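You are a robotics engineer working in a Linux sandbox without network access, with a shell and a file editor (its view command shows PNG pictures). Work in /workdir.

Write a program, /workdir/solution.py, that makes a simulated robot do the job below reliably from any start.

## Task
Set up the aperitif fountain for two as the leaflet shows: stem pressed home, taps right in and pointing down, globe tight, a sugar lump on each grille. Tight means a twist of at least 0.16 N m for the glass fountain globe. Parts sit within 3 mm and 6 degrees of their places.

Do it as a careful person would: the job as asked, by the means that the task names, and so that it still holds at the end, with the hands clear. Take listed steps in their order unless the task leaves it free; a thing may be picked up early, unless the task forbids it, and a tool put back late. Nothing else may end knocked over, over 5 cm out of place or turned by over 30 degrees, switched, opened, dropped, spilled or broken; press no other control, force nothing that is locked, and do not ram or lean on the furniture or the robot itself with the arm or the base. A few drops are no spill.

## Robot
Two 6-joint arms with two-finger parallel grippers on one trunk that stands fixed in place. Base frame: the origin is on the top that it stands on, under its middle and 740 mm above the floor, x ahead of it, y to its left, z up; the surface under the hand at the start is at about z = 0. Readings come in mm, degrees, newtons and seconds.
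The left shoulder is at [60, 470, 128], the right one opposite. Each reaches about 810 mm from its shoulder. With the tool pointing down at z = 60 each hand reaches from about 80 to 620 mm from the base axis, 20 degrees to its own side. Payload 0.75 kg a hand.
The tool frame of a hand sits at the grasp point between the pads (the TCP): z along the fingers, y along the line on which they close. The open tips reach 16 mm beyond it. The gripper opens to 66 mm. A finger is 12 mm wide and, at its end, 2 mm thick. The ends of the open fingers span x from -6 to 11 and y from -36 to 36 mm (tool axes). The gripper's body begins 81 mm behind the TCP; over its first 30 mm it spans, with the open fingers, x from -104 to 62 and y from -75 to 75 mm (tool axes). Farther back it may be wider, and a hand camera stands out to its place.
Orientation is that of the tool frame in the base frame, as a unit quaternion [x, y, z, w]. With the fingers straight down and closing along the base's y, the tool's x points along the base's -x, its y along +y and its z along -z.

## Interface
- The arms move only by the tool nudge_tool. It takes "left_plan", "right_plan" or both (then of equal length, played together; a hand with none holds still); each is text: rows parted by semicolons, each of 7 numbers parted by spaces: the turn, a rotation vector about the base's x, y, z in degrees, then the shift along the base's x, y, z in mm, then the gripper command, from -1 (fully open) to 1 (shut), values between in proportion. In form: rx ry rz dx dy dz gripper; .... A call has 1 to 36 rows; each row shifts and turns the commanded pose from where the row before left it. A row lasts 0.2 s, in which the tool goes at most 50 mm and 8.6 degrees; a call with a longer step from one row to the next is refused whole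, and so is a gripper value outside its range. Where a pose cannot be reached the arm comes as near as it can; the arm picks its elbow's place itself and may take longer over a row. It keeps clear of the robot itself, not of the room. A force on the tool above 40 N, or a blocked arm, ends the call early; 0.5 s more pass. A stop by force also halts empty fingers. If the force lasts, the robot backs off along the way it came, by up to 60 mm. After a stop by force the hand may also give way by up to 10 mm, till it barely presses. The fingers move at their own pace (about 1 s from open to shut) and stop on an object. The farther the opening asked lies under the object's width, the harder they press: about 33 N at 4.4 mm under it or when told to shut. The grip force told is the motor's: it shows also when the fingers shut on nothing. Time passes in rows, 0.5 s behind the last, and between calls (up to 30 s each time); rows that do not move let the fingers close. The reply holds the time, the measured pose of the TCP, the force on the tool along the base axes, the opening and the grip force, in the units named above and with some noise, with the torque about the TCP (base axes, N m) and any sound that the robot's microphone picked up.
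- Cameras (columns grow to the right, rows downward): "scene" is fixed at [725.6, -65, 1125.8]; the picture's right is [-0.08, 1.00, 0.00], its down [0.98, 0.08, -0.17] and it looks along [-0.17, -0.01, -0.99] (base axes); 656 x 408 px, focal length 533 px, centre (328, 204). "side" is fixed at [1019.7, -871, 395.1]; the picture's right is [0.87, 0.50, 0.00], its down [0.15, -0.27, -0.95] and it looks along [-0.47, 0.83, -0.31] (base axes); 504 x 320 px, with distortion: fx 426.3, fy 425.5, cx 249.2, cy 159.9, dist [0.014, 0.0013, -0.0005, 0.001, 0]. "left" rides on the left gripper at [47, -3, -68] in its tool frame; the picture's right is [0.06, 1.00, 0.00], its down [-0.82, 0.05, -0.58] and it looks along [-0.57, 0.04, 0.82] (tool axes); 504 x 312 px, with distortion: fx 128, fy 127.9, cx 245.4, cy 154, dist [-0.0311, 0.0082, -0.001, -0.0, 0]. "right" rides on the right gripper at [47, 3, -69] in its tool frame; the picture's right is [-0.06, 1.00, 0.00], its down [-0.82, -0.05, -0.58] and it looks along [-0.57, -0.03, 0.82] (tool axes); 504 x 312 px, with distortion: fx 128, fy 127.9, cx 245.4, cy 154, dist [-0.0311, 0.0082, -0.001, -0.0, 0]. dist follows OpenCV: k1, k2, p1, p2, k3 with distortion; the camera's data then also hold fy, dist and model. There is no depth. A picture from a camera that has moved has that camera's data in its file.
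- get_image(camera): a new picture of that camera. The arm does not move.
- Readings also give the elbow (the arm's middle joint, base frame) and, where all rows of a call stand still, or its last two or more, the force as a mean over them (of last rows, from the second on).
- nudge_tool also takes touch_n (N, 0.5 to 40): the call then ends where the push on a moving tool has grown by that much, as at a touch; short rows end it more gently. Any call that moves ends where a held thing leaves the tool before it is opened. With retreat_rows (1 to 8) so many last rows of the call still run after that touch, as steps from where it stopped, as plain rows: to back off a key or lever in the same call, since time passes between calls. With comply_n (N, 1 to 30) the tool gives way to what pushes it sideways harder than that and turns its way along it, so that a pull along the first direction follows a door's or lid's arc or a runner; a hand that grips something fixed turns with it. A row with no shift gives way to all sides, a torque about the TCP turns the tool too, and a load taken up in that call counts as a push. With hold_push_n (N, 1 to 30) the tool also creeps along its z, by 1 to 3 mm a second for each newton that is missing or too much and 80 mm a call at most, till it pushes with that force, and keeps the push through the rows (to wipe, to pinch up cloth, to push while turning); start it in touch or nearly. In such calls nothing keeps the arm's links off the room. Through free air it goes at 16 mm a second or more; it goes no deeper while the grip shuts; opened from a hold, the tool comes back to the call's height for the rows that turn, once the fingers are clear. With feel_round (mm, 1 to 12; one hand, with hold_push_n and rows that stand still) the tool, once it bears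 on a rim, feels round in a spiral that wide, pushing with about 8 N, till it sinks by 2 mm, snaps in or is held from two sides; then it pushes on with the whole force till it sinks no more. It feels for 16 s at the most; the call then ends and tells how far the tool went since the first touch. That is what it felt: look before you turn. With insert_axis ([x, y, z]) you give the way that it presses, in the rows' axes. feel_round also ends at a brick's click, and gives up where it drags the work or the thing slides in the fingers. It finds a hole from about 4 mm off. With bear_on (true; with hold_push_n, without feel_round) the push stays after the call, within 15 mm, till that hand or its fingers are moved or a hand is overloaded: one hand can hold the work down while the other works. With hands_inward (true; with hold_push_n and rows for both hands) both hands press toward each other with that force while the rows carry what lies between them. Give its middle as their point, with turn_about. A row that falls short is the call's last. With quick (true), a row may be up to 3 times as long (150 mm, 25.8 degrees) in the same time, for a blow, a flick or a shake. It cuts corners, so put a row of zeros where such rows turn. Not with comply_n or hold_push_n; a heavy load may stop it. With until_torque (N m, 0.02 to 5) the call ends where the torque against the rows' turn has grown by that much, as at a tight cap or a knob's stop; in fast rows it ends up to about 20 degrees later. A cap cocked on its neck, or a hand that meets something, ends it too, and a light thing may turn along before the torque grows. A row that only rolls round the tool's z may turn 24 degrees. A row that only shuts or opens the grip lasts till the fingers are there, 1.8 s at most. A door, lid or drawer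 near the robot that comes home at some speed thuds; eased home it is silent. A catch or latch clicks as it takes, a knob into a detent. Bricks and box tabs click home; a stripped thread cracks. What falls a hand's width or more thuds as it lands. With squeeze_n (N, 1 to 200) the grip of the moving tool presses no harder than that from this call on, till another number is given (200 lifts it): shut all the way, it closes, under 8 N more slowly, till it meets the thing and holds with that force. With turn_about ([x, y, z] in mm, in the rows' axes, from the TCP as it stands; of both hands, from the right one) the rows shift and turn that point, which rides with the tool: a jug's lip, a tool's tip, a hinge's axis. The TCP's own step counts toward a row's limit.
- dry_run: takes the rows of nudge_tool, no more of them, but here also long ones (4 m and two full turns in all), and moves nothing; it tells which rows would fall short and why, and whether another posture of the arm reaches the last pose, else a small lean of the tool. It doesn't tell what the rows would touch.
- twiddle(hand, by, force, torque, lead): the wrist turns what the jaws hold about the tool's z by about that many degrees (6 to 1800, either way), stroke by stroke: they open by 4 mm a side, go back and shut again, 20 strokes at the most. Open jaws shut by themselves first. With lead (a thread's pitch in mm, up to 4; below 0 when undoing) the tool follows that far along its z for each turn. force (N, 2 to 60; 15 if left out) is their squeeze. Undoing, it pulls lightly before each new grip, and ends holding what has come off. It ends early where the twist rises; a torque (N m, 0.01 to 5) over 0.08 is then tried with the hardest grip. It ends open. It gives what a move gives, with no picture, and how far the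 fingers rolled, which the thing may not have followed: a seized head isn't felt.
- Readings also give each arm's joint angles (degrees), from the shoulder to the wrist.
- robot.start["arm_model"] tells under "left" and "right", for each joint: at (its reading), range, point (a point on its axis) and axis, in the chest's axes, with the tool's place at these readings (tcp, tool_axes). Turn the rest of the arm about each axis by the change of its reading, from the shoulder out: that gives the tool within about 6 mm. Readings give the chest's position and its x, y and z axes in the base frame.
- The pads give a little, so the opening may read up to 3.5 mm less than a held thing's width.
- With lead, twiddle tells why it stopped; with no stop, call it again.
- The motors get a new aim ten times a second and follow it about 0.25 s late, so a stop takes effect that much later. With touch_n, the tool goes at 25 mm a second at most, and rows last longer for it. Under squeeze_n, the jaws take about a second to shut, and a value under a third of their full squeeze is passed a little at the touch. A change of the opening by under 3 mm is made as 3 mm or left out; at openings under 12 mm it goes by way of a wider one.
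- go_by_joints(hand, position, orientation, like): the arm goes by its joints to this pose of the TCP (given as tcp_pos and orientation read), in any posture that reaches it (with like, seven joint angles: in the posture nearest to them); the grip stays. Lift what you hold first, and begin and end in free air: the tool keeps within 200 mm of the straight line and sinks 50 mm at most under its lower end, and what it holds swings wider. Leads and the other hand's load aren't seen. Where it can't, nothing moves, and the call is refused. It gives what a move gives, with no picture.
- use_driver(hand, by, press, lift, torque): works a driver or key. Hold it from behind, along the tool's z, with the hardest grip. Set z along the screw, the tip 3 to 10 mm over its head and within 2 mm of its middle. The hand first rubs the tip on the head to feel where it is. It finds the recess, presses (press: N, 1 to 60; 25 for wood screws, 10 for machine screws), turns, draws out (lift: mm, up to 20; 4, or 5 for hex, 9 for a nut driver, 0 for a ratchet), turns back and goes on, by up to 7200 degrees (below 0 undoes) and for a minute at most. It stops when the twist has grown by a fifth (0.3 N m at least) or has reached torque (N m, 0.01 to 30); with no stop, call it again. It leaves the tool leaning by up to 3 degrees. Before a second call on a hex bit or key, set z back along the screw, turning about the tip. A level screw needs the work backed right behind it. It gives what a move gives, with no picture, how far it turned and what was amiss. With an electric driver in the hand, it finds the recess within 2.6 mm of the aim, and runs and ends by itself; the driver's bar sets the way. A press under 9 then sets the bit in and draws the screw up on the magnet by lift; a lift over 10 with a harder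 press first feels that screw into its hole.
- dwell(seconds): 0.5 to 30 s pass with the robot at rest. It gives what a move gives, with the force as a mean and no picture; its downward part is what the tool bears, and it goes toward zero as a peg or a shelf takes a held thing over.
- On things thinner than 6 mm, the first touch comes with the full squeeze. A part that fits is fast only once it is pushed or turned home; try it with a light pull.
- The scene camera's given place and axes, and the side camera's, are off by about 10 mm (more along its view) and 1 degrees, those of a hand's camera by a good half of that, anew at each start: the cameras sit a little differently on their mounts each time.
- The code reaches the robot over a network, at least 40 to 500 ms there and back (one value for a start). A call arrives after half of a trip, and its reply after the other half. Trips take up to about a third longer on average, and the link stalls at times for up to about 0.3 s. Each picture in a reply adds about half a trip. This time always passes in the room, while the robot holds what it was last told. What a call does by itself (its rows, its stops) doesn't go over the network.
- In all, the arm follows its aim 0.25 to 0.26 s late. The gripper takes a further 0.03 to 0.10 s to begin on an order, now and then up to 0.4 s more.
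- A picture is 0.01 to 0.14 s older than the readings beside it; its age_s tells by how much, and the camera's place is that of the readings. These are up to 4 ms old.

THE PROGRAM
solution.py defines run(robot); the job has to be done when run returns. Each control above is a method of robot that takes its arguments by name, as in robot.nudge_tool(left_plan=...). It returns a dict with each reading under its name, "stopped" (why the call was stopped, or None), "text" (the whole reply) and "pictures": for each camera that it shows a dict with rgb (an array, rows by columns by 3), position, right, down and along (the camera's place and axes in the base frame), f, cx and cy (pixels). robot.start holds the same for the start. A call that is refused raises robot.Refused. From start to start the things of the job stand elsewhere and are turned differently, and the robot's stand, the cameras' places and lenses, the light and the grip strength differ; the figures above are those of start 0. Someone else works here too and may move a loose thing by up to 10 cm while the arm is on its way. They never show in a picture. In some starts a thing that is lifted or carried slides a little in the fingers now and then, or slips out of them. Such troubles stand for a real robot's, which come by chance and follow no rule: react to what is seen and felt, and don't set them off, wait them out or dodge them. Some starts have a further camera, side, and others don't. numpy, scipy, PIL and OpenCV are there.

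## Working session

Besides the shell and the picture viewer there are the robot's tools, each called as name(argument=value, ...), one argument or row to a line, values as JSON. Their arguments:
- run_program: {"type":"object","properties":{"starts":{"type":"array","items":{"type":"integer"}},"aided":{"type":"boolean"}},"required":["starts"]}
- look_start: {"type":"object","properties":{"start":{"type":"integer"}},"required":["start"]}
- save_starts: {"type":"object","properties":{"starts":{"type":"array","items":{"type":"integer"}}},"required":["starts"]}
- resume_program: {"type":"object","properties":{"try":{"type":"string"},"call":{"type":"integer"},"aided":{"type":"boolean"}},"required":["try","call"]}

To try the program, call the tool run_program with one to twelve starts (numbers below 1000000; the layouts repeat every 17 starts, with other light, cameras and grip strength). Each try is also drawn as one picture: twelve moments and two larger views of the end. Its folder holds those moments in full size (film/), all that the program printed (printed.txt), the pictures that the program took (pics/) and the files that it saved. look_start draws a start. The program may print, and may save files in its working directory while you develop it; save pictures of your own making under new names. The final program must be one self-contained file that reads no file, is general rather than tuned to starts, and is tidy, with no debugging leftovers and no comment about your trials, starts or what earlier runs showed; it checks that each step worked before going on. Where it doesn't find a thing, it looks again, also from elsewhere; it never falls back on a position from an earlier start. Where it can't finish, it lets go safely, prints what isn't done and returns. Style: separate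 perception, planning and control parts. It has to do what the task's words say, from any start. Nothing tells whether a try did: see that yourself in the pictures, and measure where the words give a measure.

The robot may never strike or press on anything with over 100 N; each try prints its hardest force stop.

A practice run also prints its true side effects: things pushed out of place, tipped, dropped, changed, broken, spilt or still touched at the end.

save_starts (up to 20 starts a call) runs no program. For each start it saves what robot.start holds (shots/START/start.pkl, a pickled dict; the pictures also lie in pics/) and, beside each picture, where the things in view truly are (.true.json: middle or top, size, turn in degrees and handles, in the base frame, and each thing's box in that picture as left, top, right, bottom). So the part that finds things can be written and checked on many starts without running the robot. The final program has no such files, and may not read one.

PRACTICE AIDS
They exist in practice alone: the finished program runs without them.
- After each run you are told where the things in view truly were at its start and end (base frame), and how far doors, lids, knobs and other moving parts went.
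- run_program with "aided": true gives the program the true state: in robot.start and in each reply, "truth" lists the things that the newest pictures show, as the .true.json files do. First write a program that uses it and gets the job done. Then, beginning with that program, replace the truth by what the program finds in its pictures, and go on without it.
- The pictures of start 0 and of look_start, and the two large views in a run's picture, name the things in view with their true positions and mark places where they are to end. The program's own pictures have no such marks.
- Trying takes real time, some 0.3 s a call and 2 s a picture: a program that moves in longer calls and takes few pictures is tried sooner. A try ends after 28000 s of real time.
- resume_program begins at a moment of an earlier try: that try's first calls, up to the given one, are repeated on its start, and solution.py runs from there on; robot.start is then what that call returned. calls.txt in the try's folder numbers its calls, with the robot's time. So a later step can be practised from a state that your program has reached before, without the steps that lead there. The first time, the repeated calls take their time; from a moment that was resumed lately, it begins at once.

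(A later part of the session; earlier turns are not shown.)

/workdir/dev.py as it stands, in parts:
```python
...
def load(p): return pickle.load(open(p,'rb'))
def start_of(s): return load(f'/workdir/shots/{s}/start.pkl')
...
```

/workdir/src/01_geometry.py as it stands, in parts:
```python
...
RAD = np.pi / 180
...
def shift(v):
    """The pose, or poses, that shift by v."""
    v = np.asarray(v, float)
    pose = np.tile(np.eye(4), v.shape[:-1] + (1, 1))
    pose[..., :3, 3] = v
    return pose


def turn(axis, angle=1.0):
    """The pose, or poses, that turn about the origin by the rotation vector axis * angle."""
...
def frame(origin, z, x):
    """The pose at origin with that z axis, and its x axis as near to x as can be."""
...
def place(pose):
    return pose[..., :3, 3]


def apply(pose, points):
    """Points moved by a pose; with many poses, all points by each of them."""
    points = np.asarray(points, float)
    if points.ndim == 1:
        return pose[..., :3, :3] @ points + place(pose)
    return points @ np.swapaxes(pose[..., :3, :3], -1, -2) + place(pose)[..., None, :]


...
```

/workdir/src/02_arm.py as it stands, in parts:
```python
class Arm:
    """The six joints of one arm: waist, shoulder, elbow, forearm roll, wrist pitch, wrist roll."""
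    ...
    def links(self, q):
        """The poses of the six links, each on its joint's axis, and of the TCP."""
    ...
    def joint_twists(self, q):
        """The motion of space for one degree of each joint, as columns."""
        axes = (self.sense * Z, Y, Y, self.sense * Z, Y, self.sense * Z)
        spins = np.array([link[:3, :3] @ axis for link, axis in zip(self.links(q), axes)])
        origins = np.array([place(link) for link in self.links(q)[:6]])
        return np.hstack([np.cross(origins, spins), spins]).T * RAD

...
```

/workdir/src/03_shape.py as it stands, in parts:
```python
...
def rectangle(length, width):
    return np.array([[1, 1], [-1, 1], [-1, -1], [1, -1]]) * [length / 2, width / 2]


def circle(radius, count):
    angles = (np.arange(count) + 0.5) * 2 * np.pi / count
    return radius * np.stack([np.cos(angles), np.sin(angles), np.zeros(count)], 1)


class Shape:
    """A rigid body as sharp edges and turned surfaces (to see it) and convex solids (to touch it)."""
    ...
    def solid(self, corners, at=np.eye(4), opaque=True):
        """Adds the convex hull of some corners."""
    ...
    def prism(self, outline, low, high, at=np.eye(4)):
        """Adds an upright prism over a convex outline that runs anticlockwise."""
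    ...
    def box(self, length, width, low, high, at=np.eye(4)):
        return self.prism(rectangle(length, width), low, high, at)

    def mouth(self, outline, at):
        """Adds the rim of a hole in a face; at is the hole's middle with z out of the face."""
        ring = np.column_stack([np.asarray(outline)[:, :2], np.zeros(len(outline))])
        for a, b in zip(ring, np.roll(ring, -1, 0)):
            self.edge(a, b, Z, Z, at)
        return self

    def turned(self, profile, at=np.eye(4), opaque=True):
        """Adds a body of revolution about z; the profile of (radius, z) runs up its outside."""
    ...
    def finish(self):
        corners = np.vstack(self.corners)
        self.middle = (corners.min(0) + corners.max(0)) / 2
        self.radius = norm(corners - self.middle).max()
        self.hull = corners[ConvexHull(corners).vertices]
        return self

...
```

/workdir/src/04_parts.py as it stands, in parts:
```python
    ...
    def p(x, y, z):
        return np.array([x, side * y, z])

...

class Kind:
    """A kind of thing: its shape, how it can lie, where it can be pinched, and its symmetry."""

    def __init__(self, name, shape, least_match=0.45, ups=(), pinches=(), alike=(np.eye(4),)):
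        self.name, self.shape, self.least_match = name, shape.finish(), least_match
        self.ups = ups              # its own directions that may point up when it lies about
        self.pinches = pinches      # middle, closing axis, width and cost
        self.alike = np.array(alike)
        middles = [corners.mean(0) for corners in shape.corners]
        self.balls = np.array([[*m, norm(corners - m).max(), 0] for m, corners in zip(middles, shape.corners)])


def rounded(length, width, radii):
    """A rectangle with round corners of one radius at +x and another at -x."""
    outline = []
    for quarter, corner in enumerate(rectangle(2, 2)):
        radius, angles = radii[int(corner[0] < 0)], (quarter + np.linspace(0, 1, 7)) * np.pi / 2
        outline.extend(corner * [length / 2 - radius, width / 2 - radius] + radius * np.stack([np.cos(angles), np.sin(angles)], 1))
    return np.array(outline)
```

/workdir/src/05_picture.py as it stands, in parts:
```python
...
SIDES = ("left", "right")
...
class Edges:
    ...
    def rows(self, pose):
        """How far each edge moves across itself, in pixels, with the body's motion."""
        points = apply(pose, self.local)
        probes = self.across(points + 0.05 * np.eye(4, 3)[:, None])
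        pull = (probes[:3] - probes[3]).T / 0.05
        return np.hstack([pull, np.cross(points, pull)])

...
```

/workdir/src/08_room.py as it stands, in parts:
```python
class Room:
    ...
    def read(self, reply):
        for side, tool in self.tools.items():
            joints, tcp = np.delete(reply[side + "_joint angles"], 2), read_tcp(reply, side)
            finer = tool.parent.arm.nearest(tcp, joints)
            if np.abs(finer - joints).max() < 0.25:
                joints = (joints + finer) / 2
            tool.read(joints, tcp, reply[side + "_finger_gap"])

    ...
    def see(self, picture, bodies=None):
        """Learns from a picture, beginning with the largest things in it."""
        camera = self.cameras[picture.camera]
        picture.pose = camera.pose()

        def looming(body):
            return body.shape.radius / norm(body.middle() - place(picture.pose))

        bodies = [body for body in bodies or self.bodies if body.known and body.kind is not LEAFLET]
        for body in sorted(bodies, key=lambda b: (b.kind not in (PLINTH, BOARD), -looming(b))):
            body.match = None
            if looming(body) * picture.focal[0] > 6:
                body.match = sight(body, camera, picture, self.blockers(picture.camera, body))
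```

```bash
cd /workdir && cat src/09_space.py src/11_hand.py exp/common.py exp/gather.py dev.py
```

```text
# ======================================================================================
# Planning
# ======================================================================================

class Space:
    """Where one arm is free to go, as the room is believed to be now. Joint angles are the true ones."""

    def __init__(self, room, side, ignored=()):
        self.tool = room.tools[side]
        self.arm = copy.copy(self.tool.parent.arm)
        self.arm.shoulder = apply(self.tool.parent.stand, self.arm.shoulder)
        self.joints = self.tool.parent.joints + self.tool.parent.offsets
        self.load = np.zeros((0, 5))
        self.obstacles = list(room.clutter)
        for body in room.bodies:
            if body.parent is self.tool:
                self.carry(body.kind, body.local)
            elif body not in ignored and body.known:
                self.obstacles.append((body.shape, body.pose()))
        other = SIDES[side == SIDES[0]]
        self.obstacles.append(room.arm_as_balls(other, gripper_balls(room.tools[other].gap)))

    def carry(self, kind, pose_in_tool):
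        self.load = np.column_stack([apply(pose_in_tool, kind.balls[:, :3]), kind.balls[:, 3:]])

    def postures(self, poses):
        """The joint angles for tool poses, well away from limits and singularities; else NaN."""
        joints = self.arm.solve(poses)[0]
        good = np.all((joints > self.arm.limits[:, 0] + 9) & (joints < self.arm.limits[:, 1] - 9), -1)
        return np.where((good & (joints[..., 2] > 31) & (joints[..., 4] > 17))[..., None], joints, np.nan)

    @staticmethod
    def strain(joints):
        """A cost that grows toward a stretched elbow, a straight wrist and the ends of the rolls."""
        def under(value, comfortable, span):
            return np.square(np.maximum(comfortable - value, 0) / span)

        rolls = under(-np.abs(joints[..., 3]), -110, 50) + under(-np.abs(joints[..., 5]), -140, 30)
        return np.nan_to_num(under(joints[..., 2], 58, 20) + under(joints[..., 4], 38, 16) + rolls, nan=np.inf)

    def slack(self, joints, gap, loaded=False, most=40.0):
        """How much room the arm has beyond its margins, in each of many postures."""
        flat = np.reshape(joints, (-1, 6))
        result, reached = np.full(len(flat), -np.inf), np.flatnonzero(~np.isnan(flat[:, 0]))
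        at_tool = np.vstack([gripper_balls(gap), self.load]) if loaded else gripper_balls(gap)
        for chunk in np.array_split(reached, 1 + len(reached) // 400) if len(reached) else ():
            centres, radii, margins = arm_balls(self.arm, flat[chunk], at_tool)
            keep_off = np.broadcast_to(radii + margins, centres.shape[:-1])
            free = np.minimum(centres[..., 2] - keep_off, most)
            for shape, pose in self.obstacles:
                near = norm(centres - apply(pose, shape.middle)) - shape.radius - keep_off < free
                if near.any():
                    room = shape.clearance(apply(inverse(pose), centres[near])) - keep_off[near]
                    free[near] = np.minimum(free[near], room)
            result[chunk] = free.min(1)
        return result.reshape(np.shape(joints)[:-1])

    def _passable(self, starts, ends, gap, wanted):
        """Whether straight joint moves keep clear; wanted gives the slack needed for each TCP place."""
        count = int(np.clip(np.abs(ends - starts).max() / 2.5, 4, 45))
        path = starts + np.linspace(0, 1, count + 1)[1:, None, None] * (ends - starts)
        return np.all(self.slack(path, gap, True, 25) >= wanted(place(self.arm.tcp(path))), 0)

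    def route(self, goal, gap):
        """Postures, straight between which the arm and its load get to the goal; None if there are none."""
        ends = np.array([self.joints, goal])
        places, slacks = place(self.arm.tcp(ends)), self.slack(ends, gap, True) - 2
        random = np.random.default_rng(0)
        for comfort, growth in ((22, 0.25), (9, 0.1)):
            def wanted(tcp):
                return np.minimum(comfort, (slacks + growth * norm(tcp[..., None, :] - places)).min(-1))

            if self._passable(ends[:1], ends[1:], gap, wanted)[0]:
                return [goal]
            for spread in (0.4, 1, 1.6):
                between = ends[0] + random.uniform(0, 1, (60, 1)) * (ends[1] - ends[0])
                vias = between + spread * random.normal([0, -14, 0, 0, 0, 0], [12, 12, 16, 18, 16, 18], (60, 6))
                vias = self.postures(self.arm.tcp(vias))
                vias = vias[self.slack(vias, gap, True) > comfort]
                if not len(vias):
                    continue
                cost = norm((vias[:, None] - ends) * [2, 2, 1.5, 1, 1, 0.7])
                leaving, arriving = (np.flatnonzero(self._passable(end[None], vias, gap, wanted)) for end in ends)
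                pairs = sorted(itertools.product(leaving, arriving),
                               key=lambda p: cost[p[0], 0] + cost[p[1], 1] + 1.5 * norm(vias[p[0]] - vias[p[1]]))
                for a, b in pairs[:12]:
                    if a == b or self._passable(vias[[a]], vias[[b]], gap, wanted)[0]:
                        return [vias[a], vias[b], goal]
        return None

    def line(self, goal):
        """The postures along the TCP's straight way to a pose; None if it leaves the arm's reach."""
        goal = goal @ inverse(self.tool.parent.rest @ self.tool.local)
        now = self.arm.tcp(self.joints)
        far, turned = distance(goal, now)
        shares = np.linspace(0, 1, 2 + int(far / 8 + turned / 3))[1:]
        path = self.arm.nearest(nudged(now, np.outer(shares, difference(goal, now))), self.joints)
        jumps = np.abs(np.diff(np.vstack([self.joints, path]), axis=0)).max()
        return path if jumps < 25 else None

    def views(self, point, reach):
        """Postures in which the hand's camera sees a point from that far, and the directions it looks in."""
        tilts = [(0, 0)] + list(itertools.product((18, 34, 50, 66), range(0, 360, 30)))
        turns = np.array([turn(Z, bearing) @ turn(Y, 180 - tilt) @ turn(Z, roll)
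                          for tilt, bearing in tilts for roll in range(0, 360, 30)])
        aim = unit([-0.22, 0, 1])
        joints = self.postures(shift(point) @ turns @ shift(-EYE - reach * aim))
        good = self.slack(joints, Tool.OPEN, True) > 12
        return joints[good], turns[good, :3, :3] @ aim


# ======================================================================================
# Control
# ======================================================================================

class Trouble(Exception):
    """A step did not go as planned."""


class Hand:
    """Drives one arm and its gripper.

    Friction gives each joint some play: the command has to lead by a certain angle before the joint
    follows. That lead is known roughly for either direction and is learned from every free move.
    """

    PARKED = np.array([0, -20, 100, 0, 90, 0.0])

    def __init__(self, robot, room, side):
        self.robot, self.room, self.side = robot, room, side
        self.tool = room.tools[side]
        self.linkage = self.tool.parent
        self.arm = self.linkage.arm
        self.command = self.linkage.joints
        self.opening = Tool.OPEN
        self.learned = np.zeros((2, 6))
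        self.reply = robot.start

    def leads(self, joints):
        """The leads at which the joints begin to move down and up, as two rows."""
        _, _, elbow, _, wrist, _, tcp = self.arm.links(joints)
        outward = turn(Z, self.arm.sense * joints[0])[:3, 0]
        levers = (np.array([place(elbow), place(wrist), place(tcp)]) - self.arm.shoulder) @ outward / 1000
        sag = np.array([0, -levers @ [1.2, 1.3, 1.0], -(levers[1:] - levers[0]) @ [0.3, 0.6], 0, 0, 0])
        play = np.array([0.18, 0.75, 0.48, 0.35, 0.3, 0.28]) + 0.3 * np.abs(sag)
        return sag + np.outer([-1, 1], play) + self.learned

    def note(self, reply):
        self.reply = reply
        self.room.read(reply)

    def park_directly(self):
        """Lets the robot itself bring the arm out of the way, which also tells its exact command."""
        pose = self.arm.tcp(self.PARKED)
        self.note(self.robot.go_by_joints(
            hand=self.side, position=place(pose).tolist(), like=np.insert(self.PARKED, 2, 0).tolist(),
            orientation=Rotation.from_matrix(pose[:3, :3]).as_quat().tolist()))
        self.command = self.linkage.joints if self.reply["stopped"] else self.PARKED

    def send(self, commands, **options):
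        """Plays joint commands, one a row. Gives the reason if the robot stopped early."""
        commands = np.vstack([self.command, commands])
        poses = self.arm.tcp(commands)
        far, turned = distance(poses[1:], poses[:-1])
        parts = 1 + np.maximum(far / 46, turned / 8).astype(int)
        commands = np.vstack([np.linspace(a, b, n + 1)[1:] for a, b, n in zip(commands, commands[1:], parts)])
        grip = 1 - 2 * self.opening / Tool.OPEN
        for first in range(0, len(commands), 36):
            poses = self.arm.tcp(np.vstack([self.command, commands[first:first + 36]]))
            rows = np.roll(difference(poses[1:], poses[:-1]), 3, 1)
            plan = "; ".join(" ".join(f"{value:.4f}" for value in (*row, grip)) for row in rows)
            self.note(self.robot.nudge_tool(**{self.side + "_plan": plan}, **options))
            if self.reply["stopped"]:
                self.command = self.linkage.joints
                return self.reply["stopped"]
            self.command = commands[first:first + 36][-1]
        return None

    def follow(self, path, speed, free=True, **options):
        """Moves the true joints along a path at that many mm a row, easing in and out."""
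        start = self.linkage.joints
        path = np.vstack([start, np.asarray(path) - self.linkage.offsets])
        poses = self.arm.tcp(path)
        lengths = np.maximum(distance(poses[1:], poses[:-1])[0], norm(np.diff(path, axis=0) * [9, 9, 7, 5, 5, 4]))
        marks = np.concatenate([[0], np.cumsum(lengths + 1e-6)])
        count = 1 + int(marks[-1] / speed + 0.7)
        paces = np.minimum(1, np.minimum(np.arange(count) + 1, count - np.arange(count)) / 2.5)
        targets = np.stack([np.interp(np.cumsum(paces) / paces.sum() * marks[-1], marks, q) for q in path.T], 1)
        down, up = self.leads(start)
        lean = np.clip((self.command - start - down) / np.maximum(up - down, 0.1), 0, 1)
        commands, run = [], np.zeros(6)
        for target, step in zip(targets, np.diff(np.vstack([start, targets]), axis=0)):
            lean = np.clip(lean + step / 0.06, 0, 1)
            run = np.where(run * step > 0, run + step, step)
            down, up = self.leads(target)
            commands.append(target + down + lean * (up - down))
        stopped = self.send(commands, **options)
        if free and not stopped:
            self._learn(run)
        return stopped

    def _learn(self, run):
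        """Moves the leads of the direction in which each joint last ran toward the present ones."""
        joints = self.linkage.joints
        surplus = self.command - joints - self.leads(joints)
        for row, sense in enumerate((-1, 1)):
            ran = (sense * run > 0.4) | (sense * surplus[row] > 0)
            self.learned[row] += np.where(ran, np.clip(surplus[row], -0.8, 0.8) * [0.5, 0.7, 0.45, 0.3, 0.3, 0.3], 0)

import pickle,time,traceback
np.set_printoptions(precision=2,suppress=True,linewidth=200)
def things_of(e): return e['truth'] if isinstance(e['truth'],list) else e['truth']['things']

def run(robot):
    log=[]; moves=[]
    try: gather(robot,log,moves)
    except Exception: traceback.print_exc()
    pickle.dump((log,moves),open('log.pkl','wb'))
def gather(robot,log,moves):
    room=Room(robot.start); hands={s:Hand(robot,room,s) for s in SIDES}
    send0=Hand.send
    def send(self,c,**o):
        a=self.linkage.joints; r=send0(self,c,**o); moves.append((self.side,a,np.array(c),self.linkage.joints,r,self.learned.copy()))
        if r: print('STOP',r)
        return r
    Hand.send=send
    def shot(cam):
        r=robot.get_image(camera=cam); room.read_camera(cam,r['pictures'][cam]); return Picture(cam,r['pictures'][cam]),r
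    for h in hands.values(): h.park_directly()
    for s in SIDES:
        P,r=shot(s); m0=room.cameras[s].local; print(s,room.calibrate_mount(P),difference(room.cameras[s].local,m0))
    P,r=shot('scene'); T=[t for t in things_of(r) if 'size' in t]; parts=[]
    for t in T:
        n=t['name']; pose=shift(np.array(t['centre'])*[1,1,0])@turn(Z,t['yaw'])
        if n.startswith('board'): room.add(BOARD,pose,[1,1,.1,.05,.05,.6]); room.clutter.append((Shape(50).box(230,200,0,32).finish(),pose))
        elif 'plinth' in n: room.add(PLINTH,pose,[1,1,.1,.05,.05,.6])
        elif 'leaflet' in n: room.add(LEAFLET,pose@turn(Z,-90)@shift(96*X),[1,1,.1,.05,.05,.6])
        else: parts.append(t); room.clutter.append((Balls(np.array([t['centre']]),np.array([min(max(t['size'])/2*0.8,45)])),np.eye(4)))
    room.clutter.append((Balls(np.array([[326,-526,0]]),np.array([140])),np.eye(4)))
    room.see(P); print([(b.kind.name,b.match) for b in room.bodies]); log.append(dict(cam='scene',tag='scene',pic=r['pictures']['scene'],pose=P.pose,truth=T))
    def visit(s,q,t,tag):
        h=hands[s]; path=Space(room,s).route(q,66)
        if path is None: print('no route'); return
        h.follow(path,40); miss=difference(h.tool.pose(),Space(room,s).arm.tcp(q))
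        P,r=shot(s); before=h.tool.pose(); room.see(P)
        pass
        log.append(dict(cam=s,tag=tag,pic=r['pictures'][s],pose=P.pose,tool=h.tool.pose(),thing=t,truth=things_of(r),r=h.reply,bodies=[(b.kind.name,b.pose()) for b in room.bodies]))
    for s in SIDES:
        h=hands[s]; sg=1 if s=='left' else -1
        board=[b for b in room.bodies if b.kind is BOARD and b.pose()[1,3]*sg>0][0]
        todo=[(dict(centre=board.middle(),name='board',size=[290]),260,4)]
        for t in parts:
            n=t['name'].split()[-1]
            if t['centre'][1]*sg>0: todo.append((t,dict(stem=135,globe=160,glass=135,tap=105,key=95,lump=95,grille=110)[n],dict(stem=9,globe=8,glass=5,tap=7,key=6,lump=2,grille=3)[n]))
        for t,reach,count in todo:
            seen=[]
            for k in range(count):
                sp=Space(room,s)
                for more in range(0,80,10):
                    q,d=sp.views(np.array(t['centre'],float),reach+more)
                    if len(q)>40: break
                if not len(q): print('no view',t['name']); break
                cost=sp.strain(q)+norm(q-sp.joints)/150
                for e in seen: cost=cost+6*np.exp(-(angle_between(d,e)/35)**2)
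                if not seen: cost=cost+angle_between(d,-Z)/15
                i=cost.argmin(); seen.append(d[i]); visit(s,q[i],t,t['name'].split()[-1])
        print('offsets',h.linkage.values)
        h.follow(Space(room,s).route(Hand.PARKED,66),40)
import glob,pickle,sys,time,json,os
for _f in sorted(glob.glob('/workdir/src/[0-9][0-9]_*.py')): exec(compile(open(_f).read(),_f,'exec'))
np.set_printoptions(precision=2,suppress=True,linewidth=200)
def load(p): return pickle.load(open(p,'rb'))
def start_of(s): return load(f'/workdir/shots/{s}/start.pkl')
def sheet(tiles,cols,fn='/workdir/v/a.jpg'):
    tiles=list(tiles)
    while len(tiles)%cols: tiles.append(tiles[0]*0)
    cv2.imwrite(fn,np.vstack([np.hstack(tiles[i:i+cols]) for i in range(0,len(tiles),cols)]),[1,88])
def zoom(P,uv,half,size,marks=(),gamma=0.85,label=''):
    size=np.broadcast_to(size,2); k=size[0]/(2*half); M=np.array([[k,0,size[0]/2-uv[0]*k],[0,k,size[1]/2-uv[1]*k]])
    im=cv2.warpAffine(P.rgb[...,::-1],M,tuple(int(s) for s in size),flags=cv2.INTER_CUBIC)
    im=np.ascontiguousarray((255*(np.clip(im,0,255)/255.)**gamma).astype(np.uint8))
    for pts,col in marks:
        for p in np.asarray(pts).reshape(-1,2)@M[:,:2].T+M[:,2]:
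            if np.all(np.abs(p)<5000): cv2.circle(im,(int(p[0]*16),int(p[1]*16)),18,col,-1,cv2.LINE_AA,4)
    cv2.putText(im,str(label),(4,16),0,0.5,(0,0,255),1)
    return im
def tcp_read(r,h):
    T=shift(r[h+'_tcp_pos']); T[:3,:3]=Rotation.from_quat(r[h+'_orientation']).as_matrix(); return T
```

```bash
cd /workdir && cat shapes_dev.py tools_show.py; python3 tools_show.py 0 3
```

```text
exec(open('/workdir/ba.py').read())
PAR={}; B={}
PAR['plinth']={}; B['plinth']=lambda p:PLINTH.shape
PAR['board']=dict(l=290,w=270,t=8)
B['board']=lambda p:Shape(4.0).box(p['l'],p['w'],0,p['t']).finish()
PAR['stem']=dict(tl=20,tw=14,t0=2,th=17,cr=17,ch=22,n=9,nh=30,b0=9,b0h=40,b=12,bh=56,b2=9,b2h=74,w=7.5,wh=100,u=8,uh=118,v=11.5,h0=132,h1=156,hl=44,hw=24,s=12.5,sz=144,sr=5.5,top=167)
def stem(p):
    S=Shape(1.5).box(p['tl'],p['tw'],p['t0'],p['th'])
    S.turned([(0,p['th']),(p['cr'],p['th']),(p['cr'],p['ch']),(p['n'],p['nh']),(p['b0'],p['b0h']),(p['b'],p['bh']),(p['b2'],p['b2h']),(p['w'],p['wh']),(p['u'],p['uh']),(p['v'],p['h0'])])
    S.box(p['hl'],p['hw'],p['h0'],p['h1']).turned([(p['sr'],p['h1']),(p['sr'],p['top']),(0,p['top'])])
    for s in(1,-1): S.mouth(rectangle(p['s'],p['s']),frame([s*p['hl']/2,0,p['sz']],s*X,Z))
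    return S.finish()
B['stem']=stem
PAR['grille']=dict(r=29,h=16,z=6,ri=27.5,rs=22,f=9)
def grille(p):
    S=Shape(1.5).turned([(0,0),(p['rs'],0),(p['rs'],p['z']),(p['r'],p['z']),(p['r'],p['h']),(0,p['h'])])
    return S.finish()
B['grille']=grille
PAR['lump']=dict(l=27,w=18,h=12)
B['lump']=lambda p:Shape(1.5).box(p['l'],p['w'],0,p['h']).finish()
PAR['key']=dict(p0=3.2,p1=4.4,p2=4.6,pz=2,ph=15,cr=8,ch=17.5,hr=7,hh=30,wl=28,ww=5,w0=21,w1=30)
def key(p):
    S=Shape(1.0).turned([(0,0),(p['p0'],0),(p['p1'],p['pz']),(p['p2'],p['ph']),(p['cr'],p['ph']),(p['cr'],p['ch']),(p['hr'],p['ch']),(p['hr'],p['hh']),(0,p['hh'])])
    return S.box(p['wl'],p['ww'],p['w0'],p['w1']).finish()
B['key']=key
PAR['tap']=dict(tl=16,tw=11,th=11,cr=8,cl=2.5,pr=5,d=50,br=10,b0=-12,b1=10,nr=2.5,nr2=3.5,n0=-23,kr=5)
def tap(p):
    A=frame(np.zeros(3),X,Y)
    S=Shape(1.0).box(p['tw'],p['th'],-p['tl'],0,A).turned([(0,0),(p['cr'],0),(p['cr'],p['cl']),(p['pr'],p['cl']),(p['pr'],p['d']-p['br']+1)],A)
    S.turned([(0,p['n0']),(p['nr'],p['n0']),(p['nr2'],p['b0']),(p['br'],p['b0']),(p['br'],p['b1']),(0,p['b1'])],shift(X*p['d'])).mouth(circle(p['kr'],16),shift([p['d'],0,p['b1']]))
    return S.finish()
B['tap']=tap
PAR['glass']=dict(f=24,fh=2,w=10.5,w0=12,w2=11,w1=18,a=19,ah=28,b=24.5,bh=58,r=25.5,h=82)
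def glass(p):
    return Shape(1.5,faint=3).turned([(0,0),(p['f'],0),(p['f'],p['fh']),(p['w'],p['w0']),(p['w2'],p['w1']),(p['a'],p['ah']),(p['b'],p['bh']),(p['r'],p['h']),(0,p['h'])],opaque=False).finish()
B['glass']=glass
PAR['globe']=dict(n=17,nh=16,a=33,ah=24,b=45,bh=38,c=48.5,ch=53,d=45,dh=68,e=36,eh=80,r=27,r0=85,h=104,ri=22.5)
def globe(p):
    S=Shape(2.0,faint=4).turned([(0,0),(p['n'],0),(p['n'],p['nh']),(0,p['nh'])])
    S.turned([(p['n'],p['nh']),(p['a'],p['ah']),(p['b'],p['bh']),(p['c'],p['ch']),(p['d'],p['dh']),(p['e'],p['eh']),(p['r'],p['r0'])],opaque=False)
    return S.turned([(0,p['r0']),(p['r'],p['r0']),(p['r'],p['h']),(0,p['h'])]).mouth(circle(p['ri'],40),shift(Z*p['h'])).finish()
B['globe']=globe
if os.path.exists('/workdir/v/par.pkl'):
    for k,v in load('/workdir/v/par.pkl').items(): PAR[k].update({n:x for n,x in v.items() if n in PAR[k]})
HALF=turn(Z,[0,180]); ROUND=turn(Z,np.arange(0,360,15))
def tl(a): return [np.sin(a*RAD),0,np.cos(a*RAD)]
UPS=dict(stem=[Y,X],grille=[Z,tl(17)],lump=[Z,Y,X],key=[Z,[0.3,1,0],[-0.3,1,0],Y,-Z],tap=[Z,tl(15),Y,-Y,-Z],glass=[Z,tl(15),X],globe=[Z,tl(55),tl(103),tl(113)])
ALIKE=dict(stem=HALF,grille=ROUND,lump=HALF,key=HALF,tap=[np.eye(4)],glass=ROUND,globe=ROUND)
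def kinds(): return {k:Kind(k,B[k](PAR[k]),ups=UPS[k],alike=ALIKE[k]) for k in UPS}
def finger_poses(gap,T): return [(FINGERS[s],T@shift(Y*s*gap/2)) for s in(1,-1)]
def pic_of(e):
    P=Picture(e['cam'],e['pic']); P.pose=e['pose'].copy(); return P
import json,sys
for s in map(int,sys.argv[1:]):
    th={}
    for c in ['scene','side','left','right']:
        try: d=json.load(open(f'shots/{s}/pics/000_{c}.true.json'))
        except: continue
        for t in d['things']:
            th[(t['name'],str(t.get('centre',t.get('top'))))]=t
    print('---',s)
    for t in th.values():
        if 'size' not in t: print('  ',{k:v for k,v in t.items() if k!='box'}); continue
        print('  %-18s'%t['name'][-18:],[int(x) for x in t['centre']],'yaw',int(t['yaw']),'tilt',t['tilt'], t['size'] if t['name'].split()[-1] not in ('plinth','glass','grille','lump','tap','key','stem','globe','leaflet') else '')
--- 0
  le fountain plinth [503, -35, 19] yaw 3 tilt 0 
  aperitif glass     [577, -513, 45] yaw -8 tilt 14 
  sugar grille       [628, -313, 16] yaw 164 tilt 0 
  sugar lump         [620, -410, 14] yaw 123 tilt 0 
  brass fountain tap [546, -332, 28] yaw -100 tilt 1 
  black tap key      [440, -380, 23] yaw -89 tilt 0 
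  aperitif glass     [520, 124, 49] yaw 52 tilt 0 
  sugar grille       [648, 263, 16] yaw 133 tilt 0 
  sugar lump         [616, 410, 10] yaw 39 tilt 16 
  brass fountain tap [561, 256, 18] yaw 51 tilt 15 
  black tap key      [432, 319, 23] yaw 96 tilt 0 
  fountain stem      [456, 272, 23] yaw 65 tilt 92 
  ass fountain globe [331, -225, 43] yaw -145 tilt 55 
  f fountain leaflet [185, 53, 133] yaw 85 tilt 0 
  ith fountain globe [520, -335, 15] yaw 80 tilt 0 
  with fountain stem [519, 253, 15] yaw 88 tilt 0 
--- 3
  le fountain plinth [447, 36, 19] yaw -12 tilt 0 
  aperitif glass     [512, -185, 49] yaw 60 tilt 0 
  sugar grille       [639, -171, 16] yaw 79 tilt 0 
  sugar lump         [595, -369, 14] yaw 131 tilt 0 
  brass fountain tap [537, -297, 28] yaw -90 tilt 1 
  black tap key      [516, -478, 8] yaw -10 tilt 96 
  aperitif glass     [493, 183, 49] yaw 4 tilt 0 
  sugar grille       [618, 289, 16] yaw 176 tilt 0 
  sugar lump         [589, 454, 11] yaw 140 tilt 22 
  brass fountain tap [484, 411, 18] yaw -60 tilt 15 
  black tap key      [577, 334, 16] yaw 103 tilt 96 
  fountain stem      [404, 315, 20] yaw 100 tilt 89 
  ass fountain globe [391, -180, 60] yaw 124 tilt 0 
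   {'name': 'striped t-shirt', 'centre': [326.0, -576.0, 31.0], 'corners': [[229.0, -540.0, 17.0], [318.0, -688.0, 49.0], [424.0, -550.0, 13.0], [351.0, -462.0, 3.0]], 'top_z': 96.0, 'own_corners': [[292.0, -548.0, 2.0], [350.0, -559.0, 1.0], [412.0, -544.0, 1.0], [278.0, -613.0, 1.0]], 'lies_open': 0.2, 'neck': [390.0, -595.0, 19.0]}
  f fountain leaflet [193, -32, 133] yaw 91 tilt 0 
  with fountain stem [514, 305, 15] yaw 87 tilt 0 
```

View /workdir/start0/pics/000_scene.png

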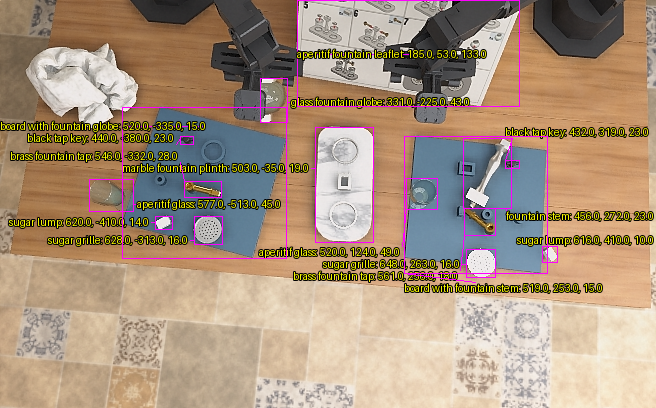

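```bash
cd /workdir && cat > t2.py <<'EOF'
exec(open('/workdir/dev.py').read())
for run,s in (('011_start3',3),('011_start5',5)):
    log,moves=load(f'runs/{run}/log.pkl'); st=start_of(s)
    for side in SIDES:
        arm=Arm(st,side); rows=[]
        for e in log:
            if e['cam']!=side: continue
            r=e['r']; q=np.delete(r[side+'_joint angles'],2)
            m=min([m for m in moves if m[0]==side],key=lambda m:np.abs(m[3]-q).max())
            if np.abs(m[3]-q).max()>0.2: continue
            q=m[3]; lead=m[2][-1]-q
            J=arm.joint_twists(q)/RAD; p=place(arm.tcp(q)); F=np.array(r[side+'_contact_force']); T=np.array(r[side+'_ft_torque'])
            tau=(J[:3]+np.cross(J[3:].T,p).T).T@F/1000+J[3:].T@T
            _,_,elbow,_,wrist,_,tcp=arm.links(q); out=turn(Z,arm.sense*q[0])[:3,0]
            lev=(np.array([place(elbow),place(wrist),place(tcp)])-arm.shoulder)@out/1000
            g=(J[:3]+np.cross(J[3:].T,p).T)[2]/1000
            rows.append((lead,tau,lev,g))
        lead,tau,lev,g=[np.array(x) for x in zip(*rows)]
        print(run,side,len(lead))
        for j in range(6):
            A=np.column_stack([tau[:,j],np.ones(len(lead))]+([lev] if j in(1,2) else [g[:,j]] if j>2 else []))
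            c=np.linalg.lstsq(A,lead[:,j],rcond=None)[0]
            print(' j',j,'coef',c,'res %.3f'%np.std(A@c-lead[:,j]),'lead sd %.2f'%lead[:,j].std(),'tau sd %.2f'%tau[:,j].std())
print(log[3]['r']['text'])
EOF
python3 t2.py
```

```text
011_start3 left 36
 j 0 coef [-0.15 -0.08] res 0.238 lead sd 0.25 tau sd 0.56
 j 1 coef [-0.6  -0.34 14.74 -4.89 -2.42] res 0.701 lead sd 0.88 tau sd 0.54
 j 2 coef [-0.36  0.05  1.91 -2.84  1.17] res 0.340 lead sd 0.57 tau sd 1.06
 j 3 coef [ 0.2  -0.03  4.66] res 0.244 lead sd 0.53 tau sd 0.26
 j 4 coef [0.13 0.02 0.75] res 0.401 lead sd 0.42 tau sd 0.74
 j 5 coef [-4.6   0.03 -0.  ] res 0.300 lead sd 0.32 tau sd 0.02
011_start3 right 35
 j 0 coef [-0.07 -0.02] res 0.196 lead sd 0.20 tau sd 0.51
 j 1 coef [-0.4  -0.94  4.6   3.44 -5.27] res 0.634 lead sd 0.85 tau sd 0.60
 j 2 coef [-0.32  0.99 -0.3  -0.68 -1.71] res 0.172 lead sd 0.41 tau sd 0.93
 j 3 coef [0.18 0.   4.09] res 0.222 lead sd 0.46 tau sd 0.19
 j 4 coef [0.26 0.   1.74] res 0.294 lead sd 0.36 tau sd 0.63
 j 5 coef [ 0.43  0.06 -0.  ] res 0.308 lead sd 0.31 tau sd 0.03
011_start5 left 36
 j 0 coef [-0.07 -0.02] res 0.184 lead sd 0.19 tau sd 0.50
 j 1 coef [-0.39 -0.91 -2.03  7.62 -6.38] res 0.751 lead sd 0.92 tau sd 0.52
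 j 2 coef [-0.4   0.16  3.22 -2.45  0.62] res 0.196 lead sd 0.53 tau sd 1.18
 j 3 coef [ 0.69 -0.04  3.6 ] res 0.320 lead sd 0.44 tau sd 0.19
 j 4 coef [ 0.27 -0.    1.82] res 0.292 lead sd 0.38 tau sd 0.71
 j 5 coef [-2.81 -0.1   0.  ] res 0.410 lead sd 0.42 tau sd 0.03Traceback (most recent call last):
  File "/workdir/t2.py", line 18, in <module>
    lead,tau,lev,g=[np.array(x) for x in zip(*rows)]
    ^^^^^^^^^^^^^^
ValueError: not enough values to unpack (expected 4, got 0)
```

```bash
cd /workdir && python3 - <<'EOF'
import json
for s in range(17):
    th={}
    for c in ['scene','side','left','right']:
        try: d=json.load(open(f'shots/{s}/pics/000_{c}.true.json'))
        except: continue
        for t in d['things']: th[(t['name'],str(t.get('centre')))]=t
    o=[]
    for t in th.values():
        n=t['name']
        if 'plinth' in n or 'leaflet' in n or n.startswith('board'): o.append('%s %s %d'%(n.split()[-1][:5] if not n.startswith('board') else 'B',[int(x) for x in t['centre'][:2]],t['yaw']))
    print(s,len(th),' | '.join(o))
EOF
python3 -c "
import pickle;p=pickle.load(open('/workdir/v/par.pkl','rb'))
for k,v in p.items(): print(k,{a:round(float(b),2) for a,b in v.items()})"
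```

```text
0 16 plint [503, -35] 3 | leafl [185, 53] 85 | B [520, -335] 80 | B [519, 253] 88
1 16 plint [471, -81] -163 | leafl [184, -23] 96 | B [524, 253] 82 | B [526, -360] 91
2 15 plint [533, -24] -144 | leafl [167, -105] 88 | B [537, -311] 90
3 16 plint [447, 36] -12 | leafl [193, -32] 91 | B [514, 305] 87
4 16 plint [491, -7] 20 | leafl [165, 37] 90 | B [524, 300] 89
5 16 plint [534, 84] 16 | leafl [178, 139] 89 | B [512, 405] 90
6 16 plint [546, 57] 6 | leafl [186, -1] 89 | B [510, 428] 86
7 16 plint [489, 93] 166 | leafl [192, 162] 80 | B [506, -204] 86 | B [504, 410] 86
8 16 plint [538, 87] 1 | leafl [183, 102] 86 | B [514, -205] 86 | B [512, 390] 104
9 15 plint [479, -17] -10 | B [506, -291] 90 | leafl [175, 90] 88
10 16 plint [546, -11] -28 | leafl [187, -86] 94 | B [512, 305] 90 | B [519, -316] 90
11 16 plint [502, 6] -158 | leafl [180, 97] 93 | B [485, 351] 92 | B [527, -302] 94
12 16 plint [499, -32] -175 | leafl [177, 62] 85 | B [528, -321] 89 | B [526, 288] 86
13 16 plint [510, -16] -20 | leafl [184, 106] 91 | B [490, -309] 92 | B [506, 295] 101
14 16 plint [545, 4] -135 | leafl [184, 92] 90 | B [519, -304] 84 | B [486, 329] 87
15 16 plint [472, -13] 94 | leafl [189, -91] 84 | B [531, 327] 90 | B [512, -305] 90
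16 16 plint [534, -16] -170 | leafl [176, 93] 92 | B [528, 301] 91
plinth {}
stem {'tl': 20.12, 'tw': 13.2, 't0': 2.0, 'th': 18.2, 'cr': 16.9, 'ch': 22.4, 'n': 7.54, 'nh': 30.33, 'b0': 8.04, 'b0h': 40.0, 'b': 12.39, 'bh': 55.24, 'b2': 7.14, 'b2h': 86.62, 'w': 7.25, 'wh': 100.0, 'u': 7.05, 'uh': 117.54, 'v': 12.0, 'h0': 132.24, 'h1': 155.75, 'hl': 43.82, 'hw': 24.78, 's': 11.73, 'sz': 144.0, 'sr': 4.93, 'top': 167.0}
grille {'r': 29.32, 'h': 16.0, 'z': 6.9, 'ri': 27.5, 'rs': 19.39, 'f': 9.0}
lump {'l': 26.89, 'w': 17.88, 'h': 11.28}
key {'p0': 2.74, 'p1': 4.14, 'p2': 3.72, 'pz': 2.0, 'ph': 16.41, 'cr': 7.89, 'ch': 16.4, 'hr': 7.13, 'hh': 30.0, 'wl': 26.61, 'ww': 4.24, 'w0': 21.02, 'w1': 29.27}
tap {'tl': 17.2, 'tw': 10.03, 'th': 9.59, 'cr': 8.81, 'cl': 2.2, 'pr': 5.69, 'd': 47.69, 'br': 9.95, 'b0': -8.67, 'b1': 12.35, 'nr': 2.95, 'nr2': 4.76, 'n0': -20.68, 'kr': 6.06}
glass {'f': 23.85, 'fh': 3.88, 'w': 9.33, 'w0': 14.61, 'w2': 13.67, 'w1': 21.05, 'a': 20.3, 'ah': 30.21, 'b': 25.74, 'bh': 60.82, 'r': 25.81, 'h': 82.0}
globe {'n': 19.08, 'nh': 13.81, 'a': 34.81, 'ah': 22.66, 'b': 46.34, 'bh': 36.2, 'c': 50.08, 'ch': 51.75, 'd': 46.29, 'dh': 67.5, 'e': 37.06, 'eh': 78.68, 'r': 28.05, 'r0': 86.04, 'h': 104.0, 'ri': 23.28}
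```

```bash
cd /workdir && cat > t2.py <<'EOF'
exec(open('/workdir/dev.py').read())
R=[]
for run,s in (('011_start3',3),('011_start5',5)):
    log,moves=load(f'runs/{run}/log.pkl'); st=start_of(s)
    for side in SIDES:
        arm=Arm(st,side); rows=[]
        for m in moves:
            if m[0]!=side or m[4] or len(m[2])<5: continue
            q=m[3]; lead=m[2][-1]-q; run_=m[2][-1]-m[2][-4]
            J=arm.joint_twists(q)/RAD; L=arm.links(q)
            g=np.array([(J[:3]+np.cross(J[3:].T,place(L[k])).T)[2]/1000*(np.arange(6)<n) for k,n in((2,2),(4,3),(6,6))])
            gx=(J[:3]+np.cross(J[3:].T,apply(L[6],[-100,0,-100])).T)[2]/1000
            rows.append((lead,run_,np.vstack([g,gx-g[2]])))
        if not rows: continue
        lead,rn,g=[np.array(x) for x in zip(*rows)]; print(run,side,len(lead))
        for j in range(6):
            ok=np.abs(rn[:,j])>0.8; sg=np.sign(rn[ok,j])
            G=g[ok][:,:,j]; use={0:[],1:[1],2:[1,2],3:[2],4:[2],5:[3]}[j]
            A=np.column_stack([np.ones(ok.sum()),sg,G[:,use]]+([sg*np.abs(G[:,use[0]])] if 0<j<5 else []))
            c=np.linalg.lstsq(A,lead[ok,j],rcond=None)[0]
            print(' j',j,ok.sum(),'coef',c,'res %.3f'%np.std(A@c-lead[ok,j]), 'meanG',G.mean(0))
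EOF
python3 t2.py
```

```text
011_start3 left 37
 j 0 35 coef [-0.11  0.23] res 0.146 meanG [0. 0. 0. 0.]
 j 1 35 coef [0.04 0.16 2.82 2.18] res 0.182 meanG [-0.2  -0.45 -0.43 -0.01]
 j 2 30 coef [ 0.57 -0.38  3.88 -0.36  3.06] res 0.298 meanG [ 0.   -0.25 -0.25 -0.  ]
 j 3 37 coef [-0.02  0.3   3.13 -0.65] res 0.166 meanG [ 0.    0.   -0.   -0.01]
 j 4 31 coef [ 0.05  0.36  0.34 -0.13] res 0.231 meanG [ 0.    0.    0.07 -0.02]
 j 5 34 coef [0.03 0.22 0.35] res 0.258 meanG [0. 0. 0. 0.]
011_start3 right 36
 j 0 29 coef [-0.01  0.18] res 0.132 meanG [0. 0. 0. 0.]
 j 1 34 coef [-0.07  0.51  2.81  1.31] res 0.152 meanG [-0.19 -0.46 -0.46  0.  ]
 j 2 32 coef [ 1.11 -0.12  4.38  0.6   1.52] res 0.196 meanG [ 0.   -0.27 -0.27  0.  ]
 j 3 33 coef [-0.02  0.21  2.51  0.15] res 0.182 meanG [0.   0.   0.01 0.01]
 j 4 36 coef [ 0.1   0.39  0.66 -1.15] res 0.148 meanG [ 0.    0.    0.05 -0.01]
 j 5 36 coef [0.   0.25 1.56] res 0.183 meanG [ 0.  0.  0. -0.]
011_start5 left 37
 j 0 34 coef [-0.06  0.18] res 0.087 meanG [0. 0. 0. 0.]
 j 1 35 coef [-0.45  0.2   2.54  2.38] res 0.134 meanG [-0.16 -0.42 -0.43  0.  ]
 j 2 31 coef [-0.43  1.01 -0.51 -0.06 -1.89] res 0.194 meanG [ 0.   -0.25 -0.26  0.  ]
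 j 3 36 coef [0.04 0.13 0.6  2.52] res 0.255 meanG [ 0.    0.    0.04 -0.02]
 j 4 34 coef [0.05 0.18 1.41 1.57] res 0.189 meanG [ 0.    0.    0.04 -0.01]
 j 5 34 coef [-0.06  0.24 -0.13] res 0.369 meanG [ 0.  0. -0. -0.]
```

```bash
cd /workdir
python3 - <<'EOF'
import re
p='/workdir/src/04_parts.py'; s=open(p).read()
i=s.index('class Kind:'); j=s.index('def rounded')
s=s[:i]+'''class Kind:
    """A kind of thing: its shape, how it can lie, where it can be pinched, and its symmetry."""

    def __init__(self, name, shape, least_match=0.45, ups=(), pinches=(), alike=(np.eye(4),)):
        self.name, self.shape, self.least_match = name, shape.finish(), least_match
        self.ups = ups              # its own directions that may point up when it lies about
        self.pinches = pinches      # middle, closing axis, width and cost
        self.alike = np.array(alike)
        points = shape.rims[:, 0]
        chosen = [points[0]]
        while len(chosen) < 40 and cdist(points, chosen).min(1).max() > 7:
            chosen.append(points[cdist(points, chosen).min(1).argmax()])
        self.balls = np.array([[*point, 3, 0] for point in chosen])


'''+s[j:]
open(p,'w').write(s)
EOF
cat > src/04_parts2.py <<'EOF'


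SLAB, SOCKET_TOP, RING_X, BOARD_TOP = 19.5, 38.0, 70.0, 8.0
HEAD_END, HEAD_TOP, TAP_HEIGHT, BARREL_X = 22.0, 155.8, 144.0, 48.0


def plinth_shape():
    shape = Shape(2.0).prism(rounded(250, 120, (45, 29)), 0, SLAB).box(33.8, 27.4, SLAB, SOCKET_TOP)
    shape.mouth(rectangle(21, 15), shift(Z * SOCKET_TOP))
    for side in (1, -1):
        shape.turned([(0, SLAB), (28.8, SLAB), (28.1, 24.4), (0, 24.4)], shift(X * side * RING_X))
        shape.mouth(circle(25.1, 40), shift([side * RING_X, 0, 24.4]))
    return shape


def board_shape(side):
    """The board on the left (side 1) or right (side -1) with the holders on it."""
    shape = Shape(3.0).box(290, 270, 0, BOARD_TOP).box(9.5, 19.6, BOARD_TOP, 29, shift([-36.7 * side, -25, 0]))
    for x in (20, 90):
        shape.turned([(11, BOARD_TOP), (11, 22), (0, 22)], shift([x * side, -25, 0]))
    if side > 0:
        return shape.box(34, 28, BOARD_TOP, 21.5, shift([-30, 70, 0]))
    return shape.turned([(26, BOARD_TOP), (26, 13.7), (0, 13.7)], shift(65 * Y))


def leaflet_shape():
    """The leaning card, from the middle of its lower edge; x points out of its face."""
    shape = Shape(8.0).box(4, 420, 0, 297, turn(Y, -27) @ shift(-2 * X))
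    return shape.solid([(x, y, z) for y in (-210, 210) for x, z in ((-5, 0), (-140, 262), (-195, 0))], opaque=False)


def stem_shape():
    shape = Shape(1.5).box(20, 13.4, 2, 18.2).box(2 * HEAD_END, 24.8, 132.2, HEAD_TOP)
    shape.turned([(0, 18.2), (17, 18.2), (17, 22.4), (7.5, 30.3), (8, 40), (12.4, 55.2), (7.15, 86.6),
                  (7.25, 100), (7.05, 117.5), (12, 132.2)]).turned([(5, HEAD_TOP), (5, 167), (0, 167)])
    for side in (1, -1):
        shape.mouth(rectangle(11.7, 11.7), frame([side * HEAD_END, 0, TAP_HEIGHT], side * X, Z))
    return shape


def glass_shape():
    profile = [(0, 0), (24, 0), (24, 4), (9.4, 14.8), (20.3, 30), (25.8, 61), (25.9, 82), (0, 82)]
    return Shape(1.5, faint=3).turned(profile, opaque=False)


def grille_shape():
    return Shape(1.5).turned([(0, 0), (20, 0), (20, 7), (29.2, 7), (29.2, 16), (0, 16)])


def tap_shape():
    """From the face of its collar, with x along the pipe."""
    pipe, barrel = frame(np.zeros(3), X, Y), shift(X * BARREL_X)
    shape = Shape(1.0).box(10, 10, -17.3, 0, pipe).turned([(0, 0), (8.8, 0), (8.8, 2.2), (5.65, 2.2), (5.65, 39)], pipe)
    shape.turned([(0, -20.7), (3, -20.7), (4.7, -8.7), (10, -8.7), (10, 12.3), (0, 12.3)], barrel)
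    return shape.mouth(circle(6, 16), barrel @ shift(12.3 * Z))


def key_shape():
    shape = Shape(1.0).box(27.4, 4.6, 21, 29.5)
    return shape.turned([(0, 0), (2.7, 0), (4, 2), (4, 15.5), (8, 15.5), (8, 17), (7, 17), (7, 30), (0, 30)])


def globe_shape():
    shape = Shape(2.0, faint=4).turned([(0, 0), (19, 0), (19, 14), (0, 14)])
    shape.turned([(19, 14), (34.8, 22.7), (46.3, 36.2), (50, 51.8), (46.3, 67.5), (37, 78.7), (28, 86)], opaque=False)
    return shape.turned([(0, 86), (28, 86), (28, 104), (0, 104)]).mouth(circle(23.3, 40), shift(104 * Z))


def leaning(angle):
    return turn(Y, angle)[:3, 2]


def around(middle, axis, first, width, cost, angles):
    """Pinches across a round piece, with the closing axis turned from the first by some angles."""
    return [(middle, apply(turn(axis, angle), first), width, cost) for angle in angles]


HALF_TURN, ROUND = turn(Z, [0, 180]), turn(Z, np.arange(0, 360, 15))

PLINTH = Kind("plinth", plinth_shape(), alike=HALF_TURN)
BOARDS = {"left": Kind("left board", board_shape(1)), "right": Kind("right board", board_shape(-1))}
LEAFLET = Kind("leaflet", leaflet_shape())
STEM = Kind("stem", stem_shape(), 0.35, [Y, X, Z], alike=HALF_TURN,
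            pinches=around(101 * Z, Z, X, 14.4, 0, range(0, 180, 15)) + [(144 * Z, X, 44, 0.7), (144 * Z, Y, 24.8, 0.7)])
GLASS = Kind("glass", glass_shape(), 0.35, [Z, leaning(15), X], [(69 * Z, Y, 51.7, 0)], ROUND)
GRILLE = Kind("grille", grille_shape(), 0.42, [Z, leaning(17)], [(12 * Z, Y, 58.4, 0)], ROUND)
LUMP = Kind("sugar lump", Shape(1.5).box(27, 18, -5.8, 5.8), 0.45, [Z, Y, X], [(0 * Z, Y, 18, 0), (0 * Z, X, 27, 0.2)],
            turn([0 * Z, X, Y, Z], 180))
TAP = Kind("tap", tap_shape(), 0.35, [Z, leaning(15), Y, -Y, -Z],
           around(23 * X, X, Y, 11.3, 0.2, range(0, 180, 15)) + around([BARREL_X, 0, 1.5], Z, Y, 20, 0, range(-45, 46, 15)))
KEY = Kind("key", key_shape(), 0.33, [Z, [0.3, 1, 0], [-0.3, 1, 0], Y, -Z], alike=HALF_TURN,
           pinches=around(24 * Z, Z, Y, 14, 0, (-15, 0, 15)) + [(25.2 * Z, X, 27.4, 0.3)])
GLOBE = Kind("globe", globe_shape(), 0.42, [Z, leaning(55), leaning(103), leaning(113)], [(96 * Z, Y, 56, 0)], ROUND)
FLAT = (PLINTH, *BOARDS.values())
EOF
sed -i 's/b.kind not in (PLINTH, BOARD)/b.kind not in FLAT/' src/08_room.py
python3 - <<'EOF'
exec(open('/workdir/dev.py').read())
for k in (STEM,GLASS,GRILLE,LUMP,TAP,KEY,GLOBE): print(k.name,len(k.balls),k.shape.middle,k.shape.radius)
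d=json.load(open('/workdir/shots/0/pics/000_scene.true.json'))
for t in d['things']: print({k:v for k,v in t.items() if k!='box'})
print([k for k in d if k!='things'])
EOF
```

```text
stem 40 [ 0.  -0.  84.5] 83.37349698795175
glass 40 [ 0. -0. 41.] 48.495463705381766
grille 40 [ 0. -0.  8.] 30.27606315226602
sugar lump 17 [0. 0. 0.] 17.230496220364635
tap 30 [20.18 -0.   -4.2 ] 41.032564258664905
key 15 [ 0. -0. 15.] 20.080587640803742
globe 40 [ 0. -0. 52.] 59.0592922409336
{'name': 'marble fountain plinth', 'centre': [503.0, -35.0, 19.0], 'size': [250.0, 120.0, 38.0], 'yaw': 3.0, 'tilt': 0, 'foot_top_z': [0.0, 38.0]}
{'name': 'aperitif glass', 'centre': [577.0, -513.0, 45.0], 'size': [52.0, 52.0, 82.0], 'yaw': -8.0, 'tilt': 14, 'foot_top_z': [-1.0, 91.0]}
{'name': 'sugar grille', 'centre': [628.0, -313.0, 16.0], 'size': [58.0, 58.0, 16.0], 'yaw': 164.0, 'tilt': 0, 'foot_top_z': [8.0, 24.0]}
{'name': 'sugar lump', 'centre': [620.0, -410.0, 14.0], 'size': [27.0, 18.0, 12.0], 'yaw': 123.0, 'tilt': 0, 'foot_top_z': [8.0, 20.0]}
{'name': 'brass fountain tap', 'centre': [546.0, -332.0, 28.0], 'size': [76.0, 20.0, 33.0], 'yaw': -100.0, 'tilt': 1, 'foot_top_z': [10.0, 45.0]}
{'name': 'black tap key', 'centre': [440.0, -380.0, 23.0], 'size': [28.0, 16.0, 30.0], 'yaw': -89.0, 'tilt': 0, 'foot_top_z': [8.0, 38.0]}
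{'name': 'aperitif glass', 'centre': [520.0, 124.0, 49.0], 'size': [52.0, 52.0, 82.0], 'yaw': 52.0, 'tilt': 0, 'foot_top_z': [8.0, 90.0]}
{'name': 'sugar grille', 'centre': [648.0, 263.0, 16.0], 'size': [58.0, 58.0, 16.0], 'yaw': 133.0, 'tilt': 0, 'foot_top_z': [8.0, 24.0]}
{'name': 'sugar lump', 'centre': [616.0, 410.0, 10.0], 'size': [27.0, 18.0, 12.0], 'yaw': 39.0, 'tilt': 16, 'foot_top_z': [0.0, 20.0]}
{'name': 'brass fountain tap', 'centre': [561.0, 256.0, 18.0], 'size': [76.0, 20.0, 33.0], 'yaw': 51.0, 'tilt': 15, 'foot_top_z': [-8.0, 43.0]}
{'name': 'black tap key', 'centre': [432.0, 319.0, 23.0], 'size': [28.0, 16.0, 30.0], 'yaw': 96.0, 'tilt': 0, 'foot_top_z': [8.0, 38.0]}
{'name': 'fountain stem', 'centre': [456.0, 272.0, 23.0], 'size': [44.0, 34.0, 167.0], 'yaw': 65.0, 'tilt': 92, 'foot_top_z': [4.0, 43.0]}
{'name': 'glass fountain globe', 'centre': [331.0, -225.0, 43.0], 'size': [97.0, 98.0, 104.0], 'yaw': -145.0, 'tilt': 55, 'foot_top_z': [-38.0, 124.0]}
{'name': 'aperitif fountain leaflet', 'centre': [185.0, 53.0, 133.0], 'size': [420.0, 193.0, 265.0], 'yaw': 85.0, 'tilt': 0, 'foot_top_z': [0.0, 265.0]}
{'name': 'board with fountain globe', 'centre': [520.0, -335.0, 15.0], 'size': [290.0, 270.0, 30.0], 'yaw': 80.0, 'tilt': 0, 'foot_top_z': [0.0, 30.0]}
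{'name': 'board with fountain stem', 'centre': [519.0, 253.0, 15.0], 'size': [290.0, 270.0, 30.0], 'yaw': 88.0, 'tilt': 0, 'foot_top_z': [0.0, 30.0]}
['time_s']
```

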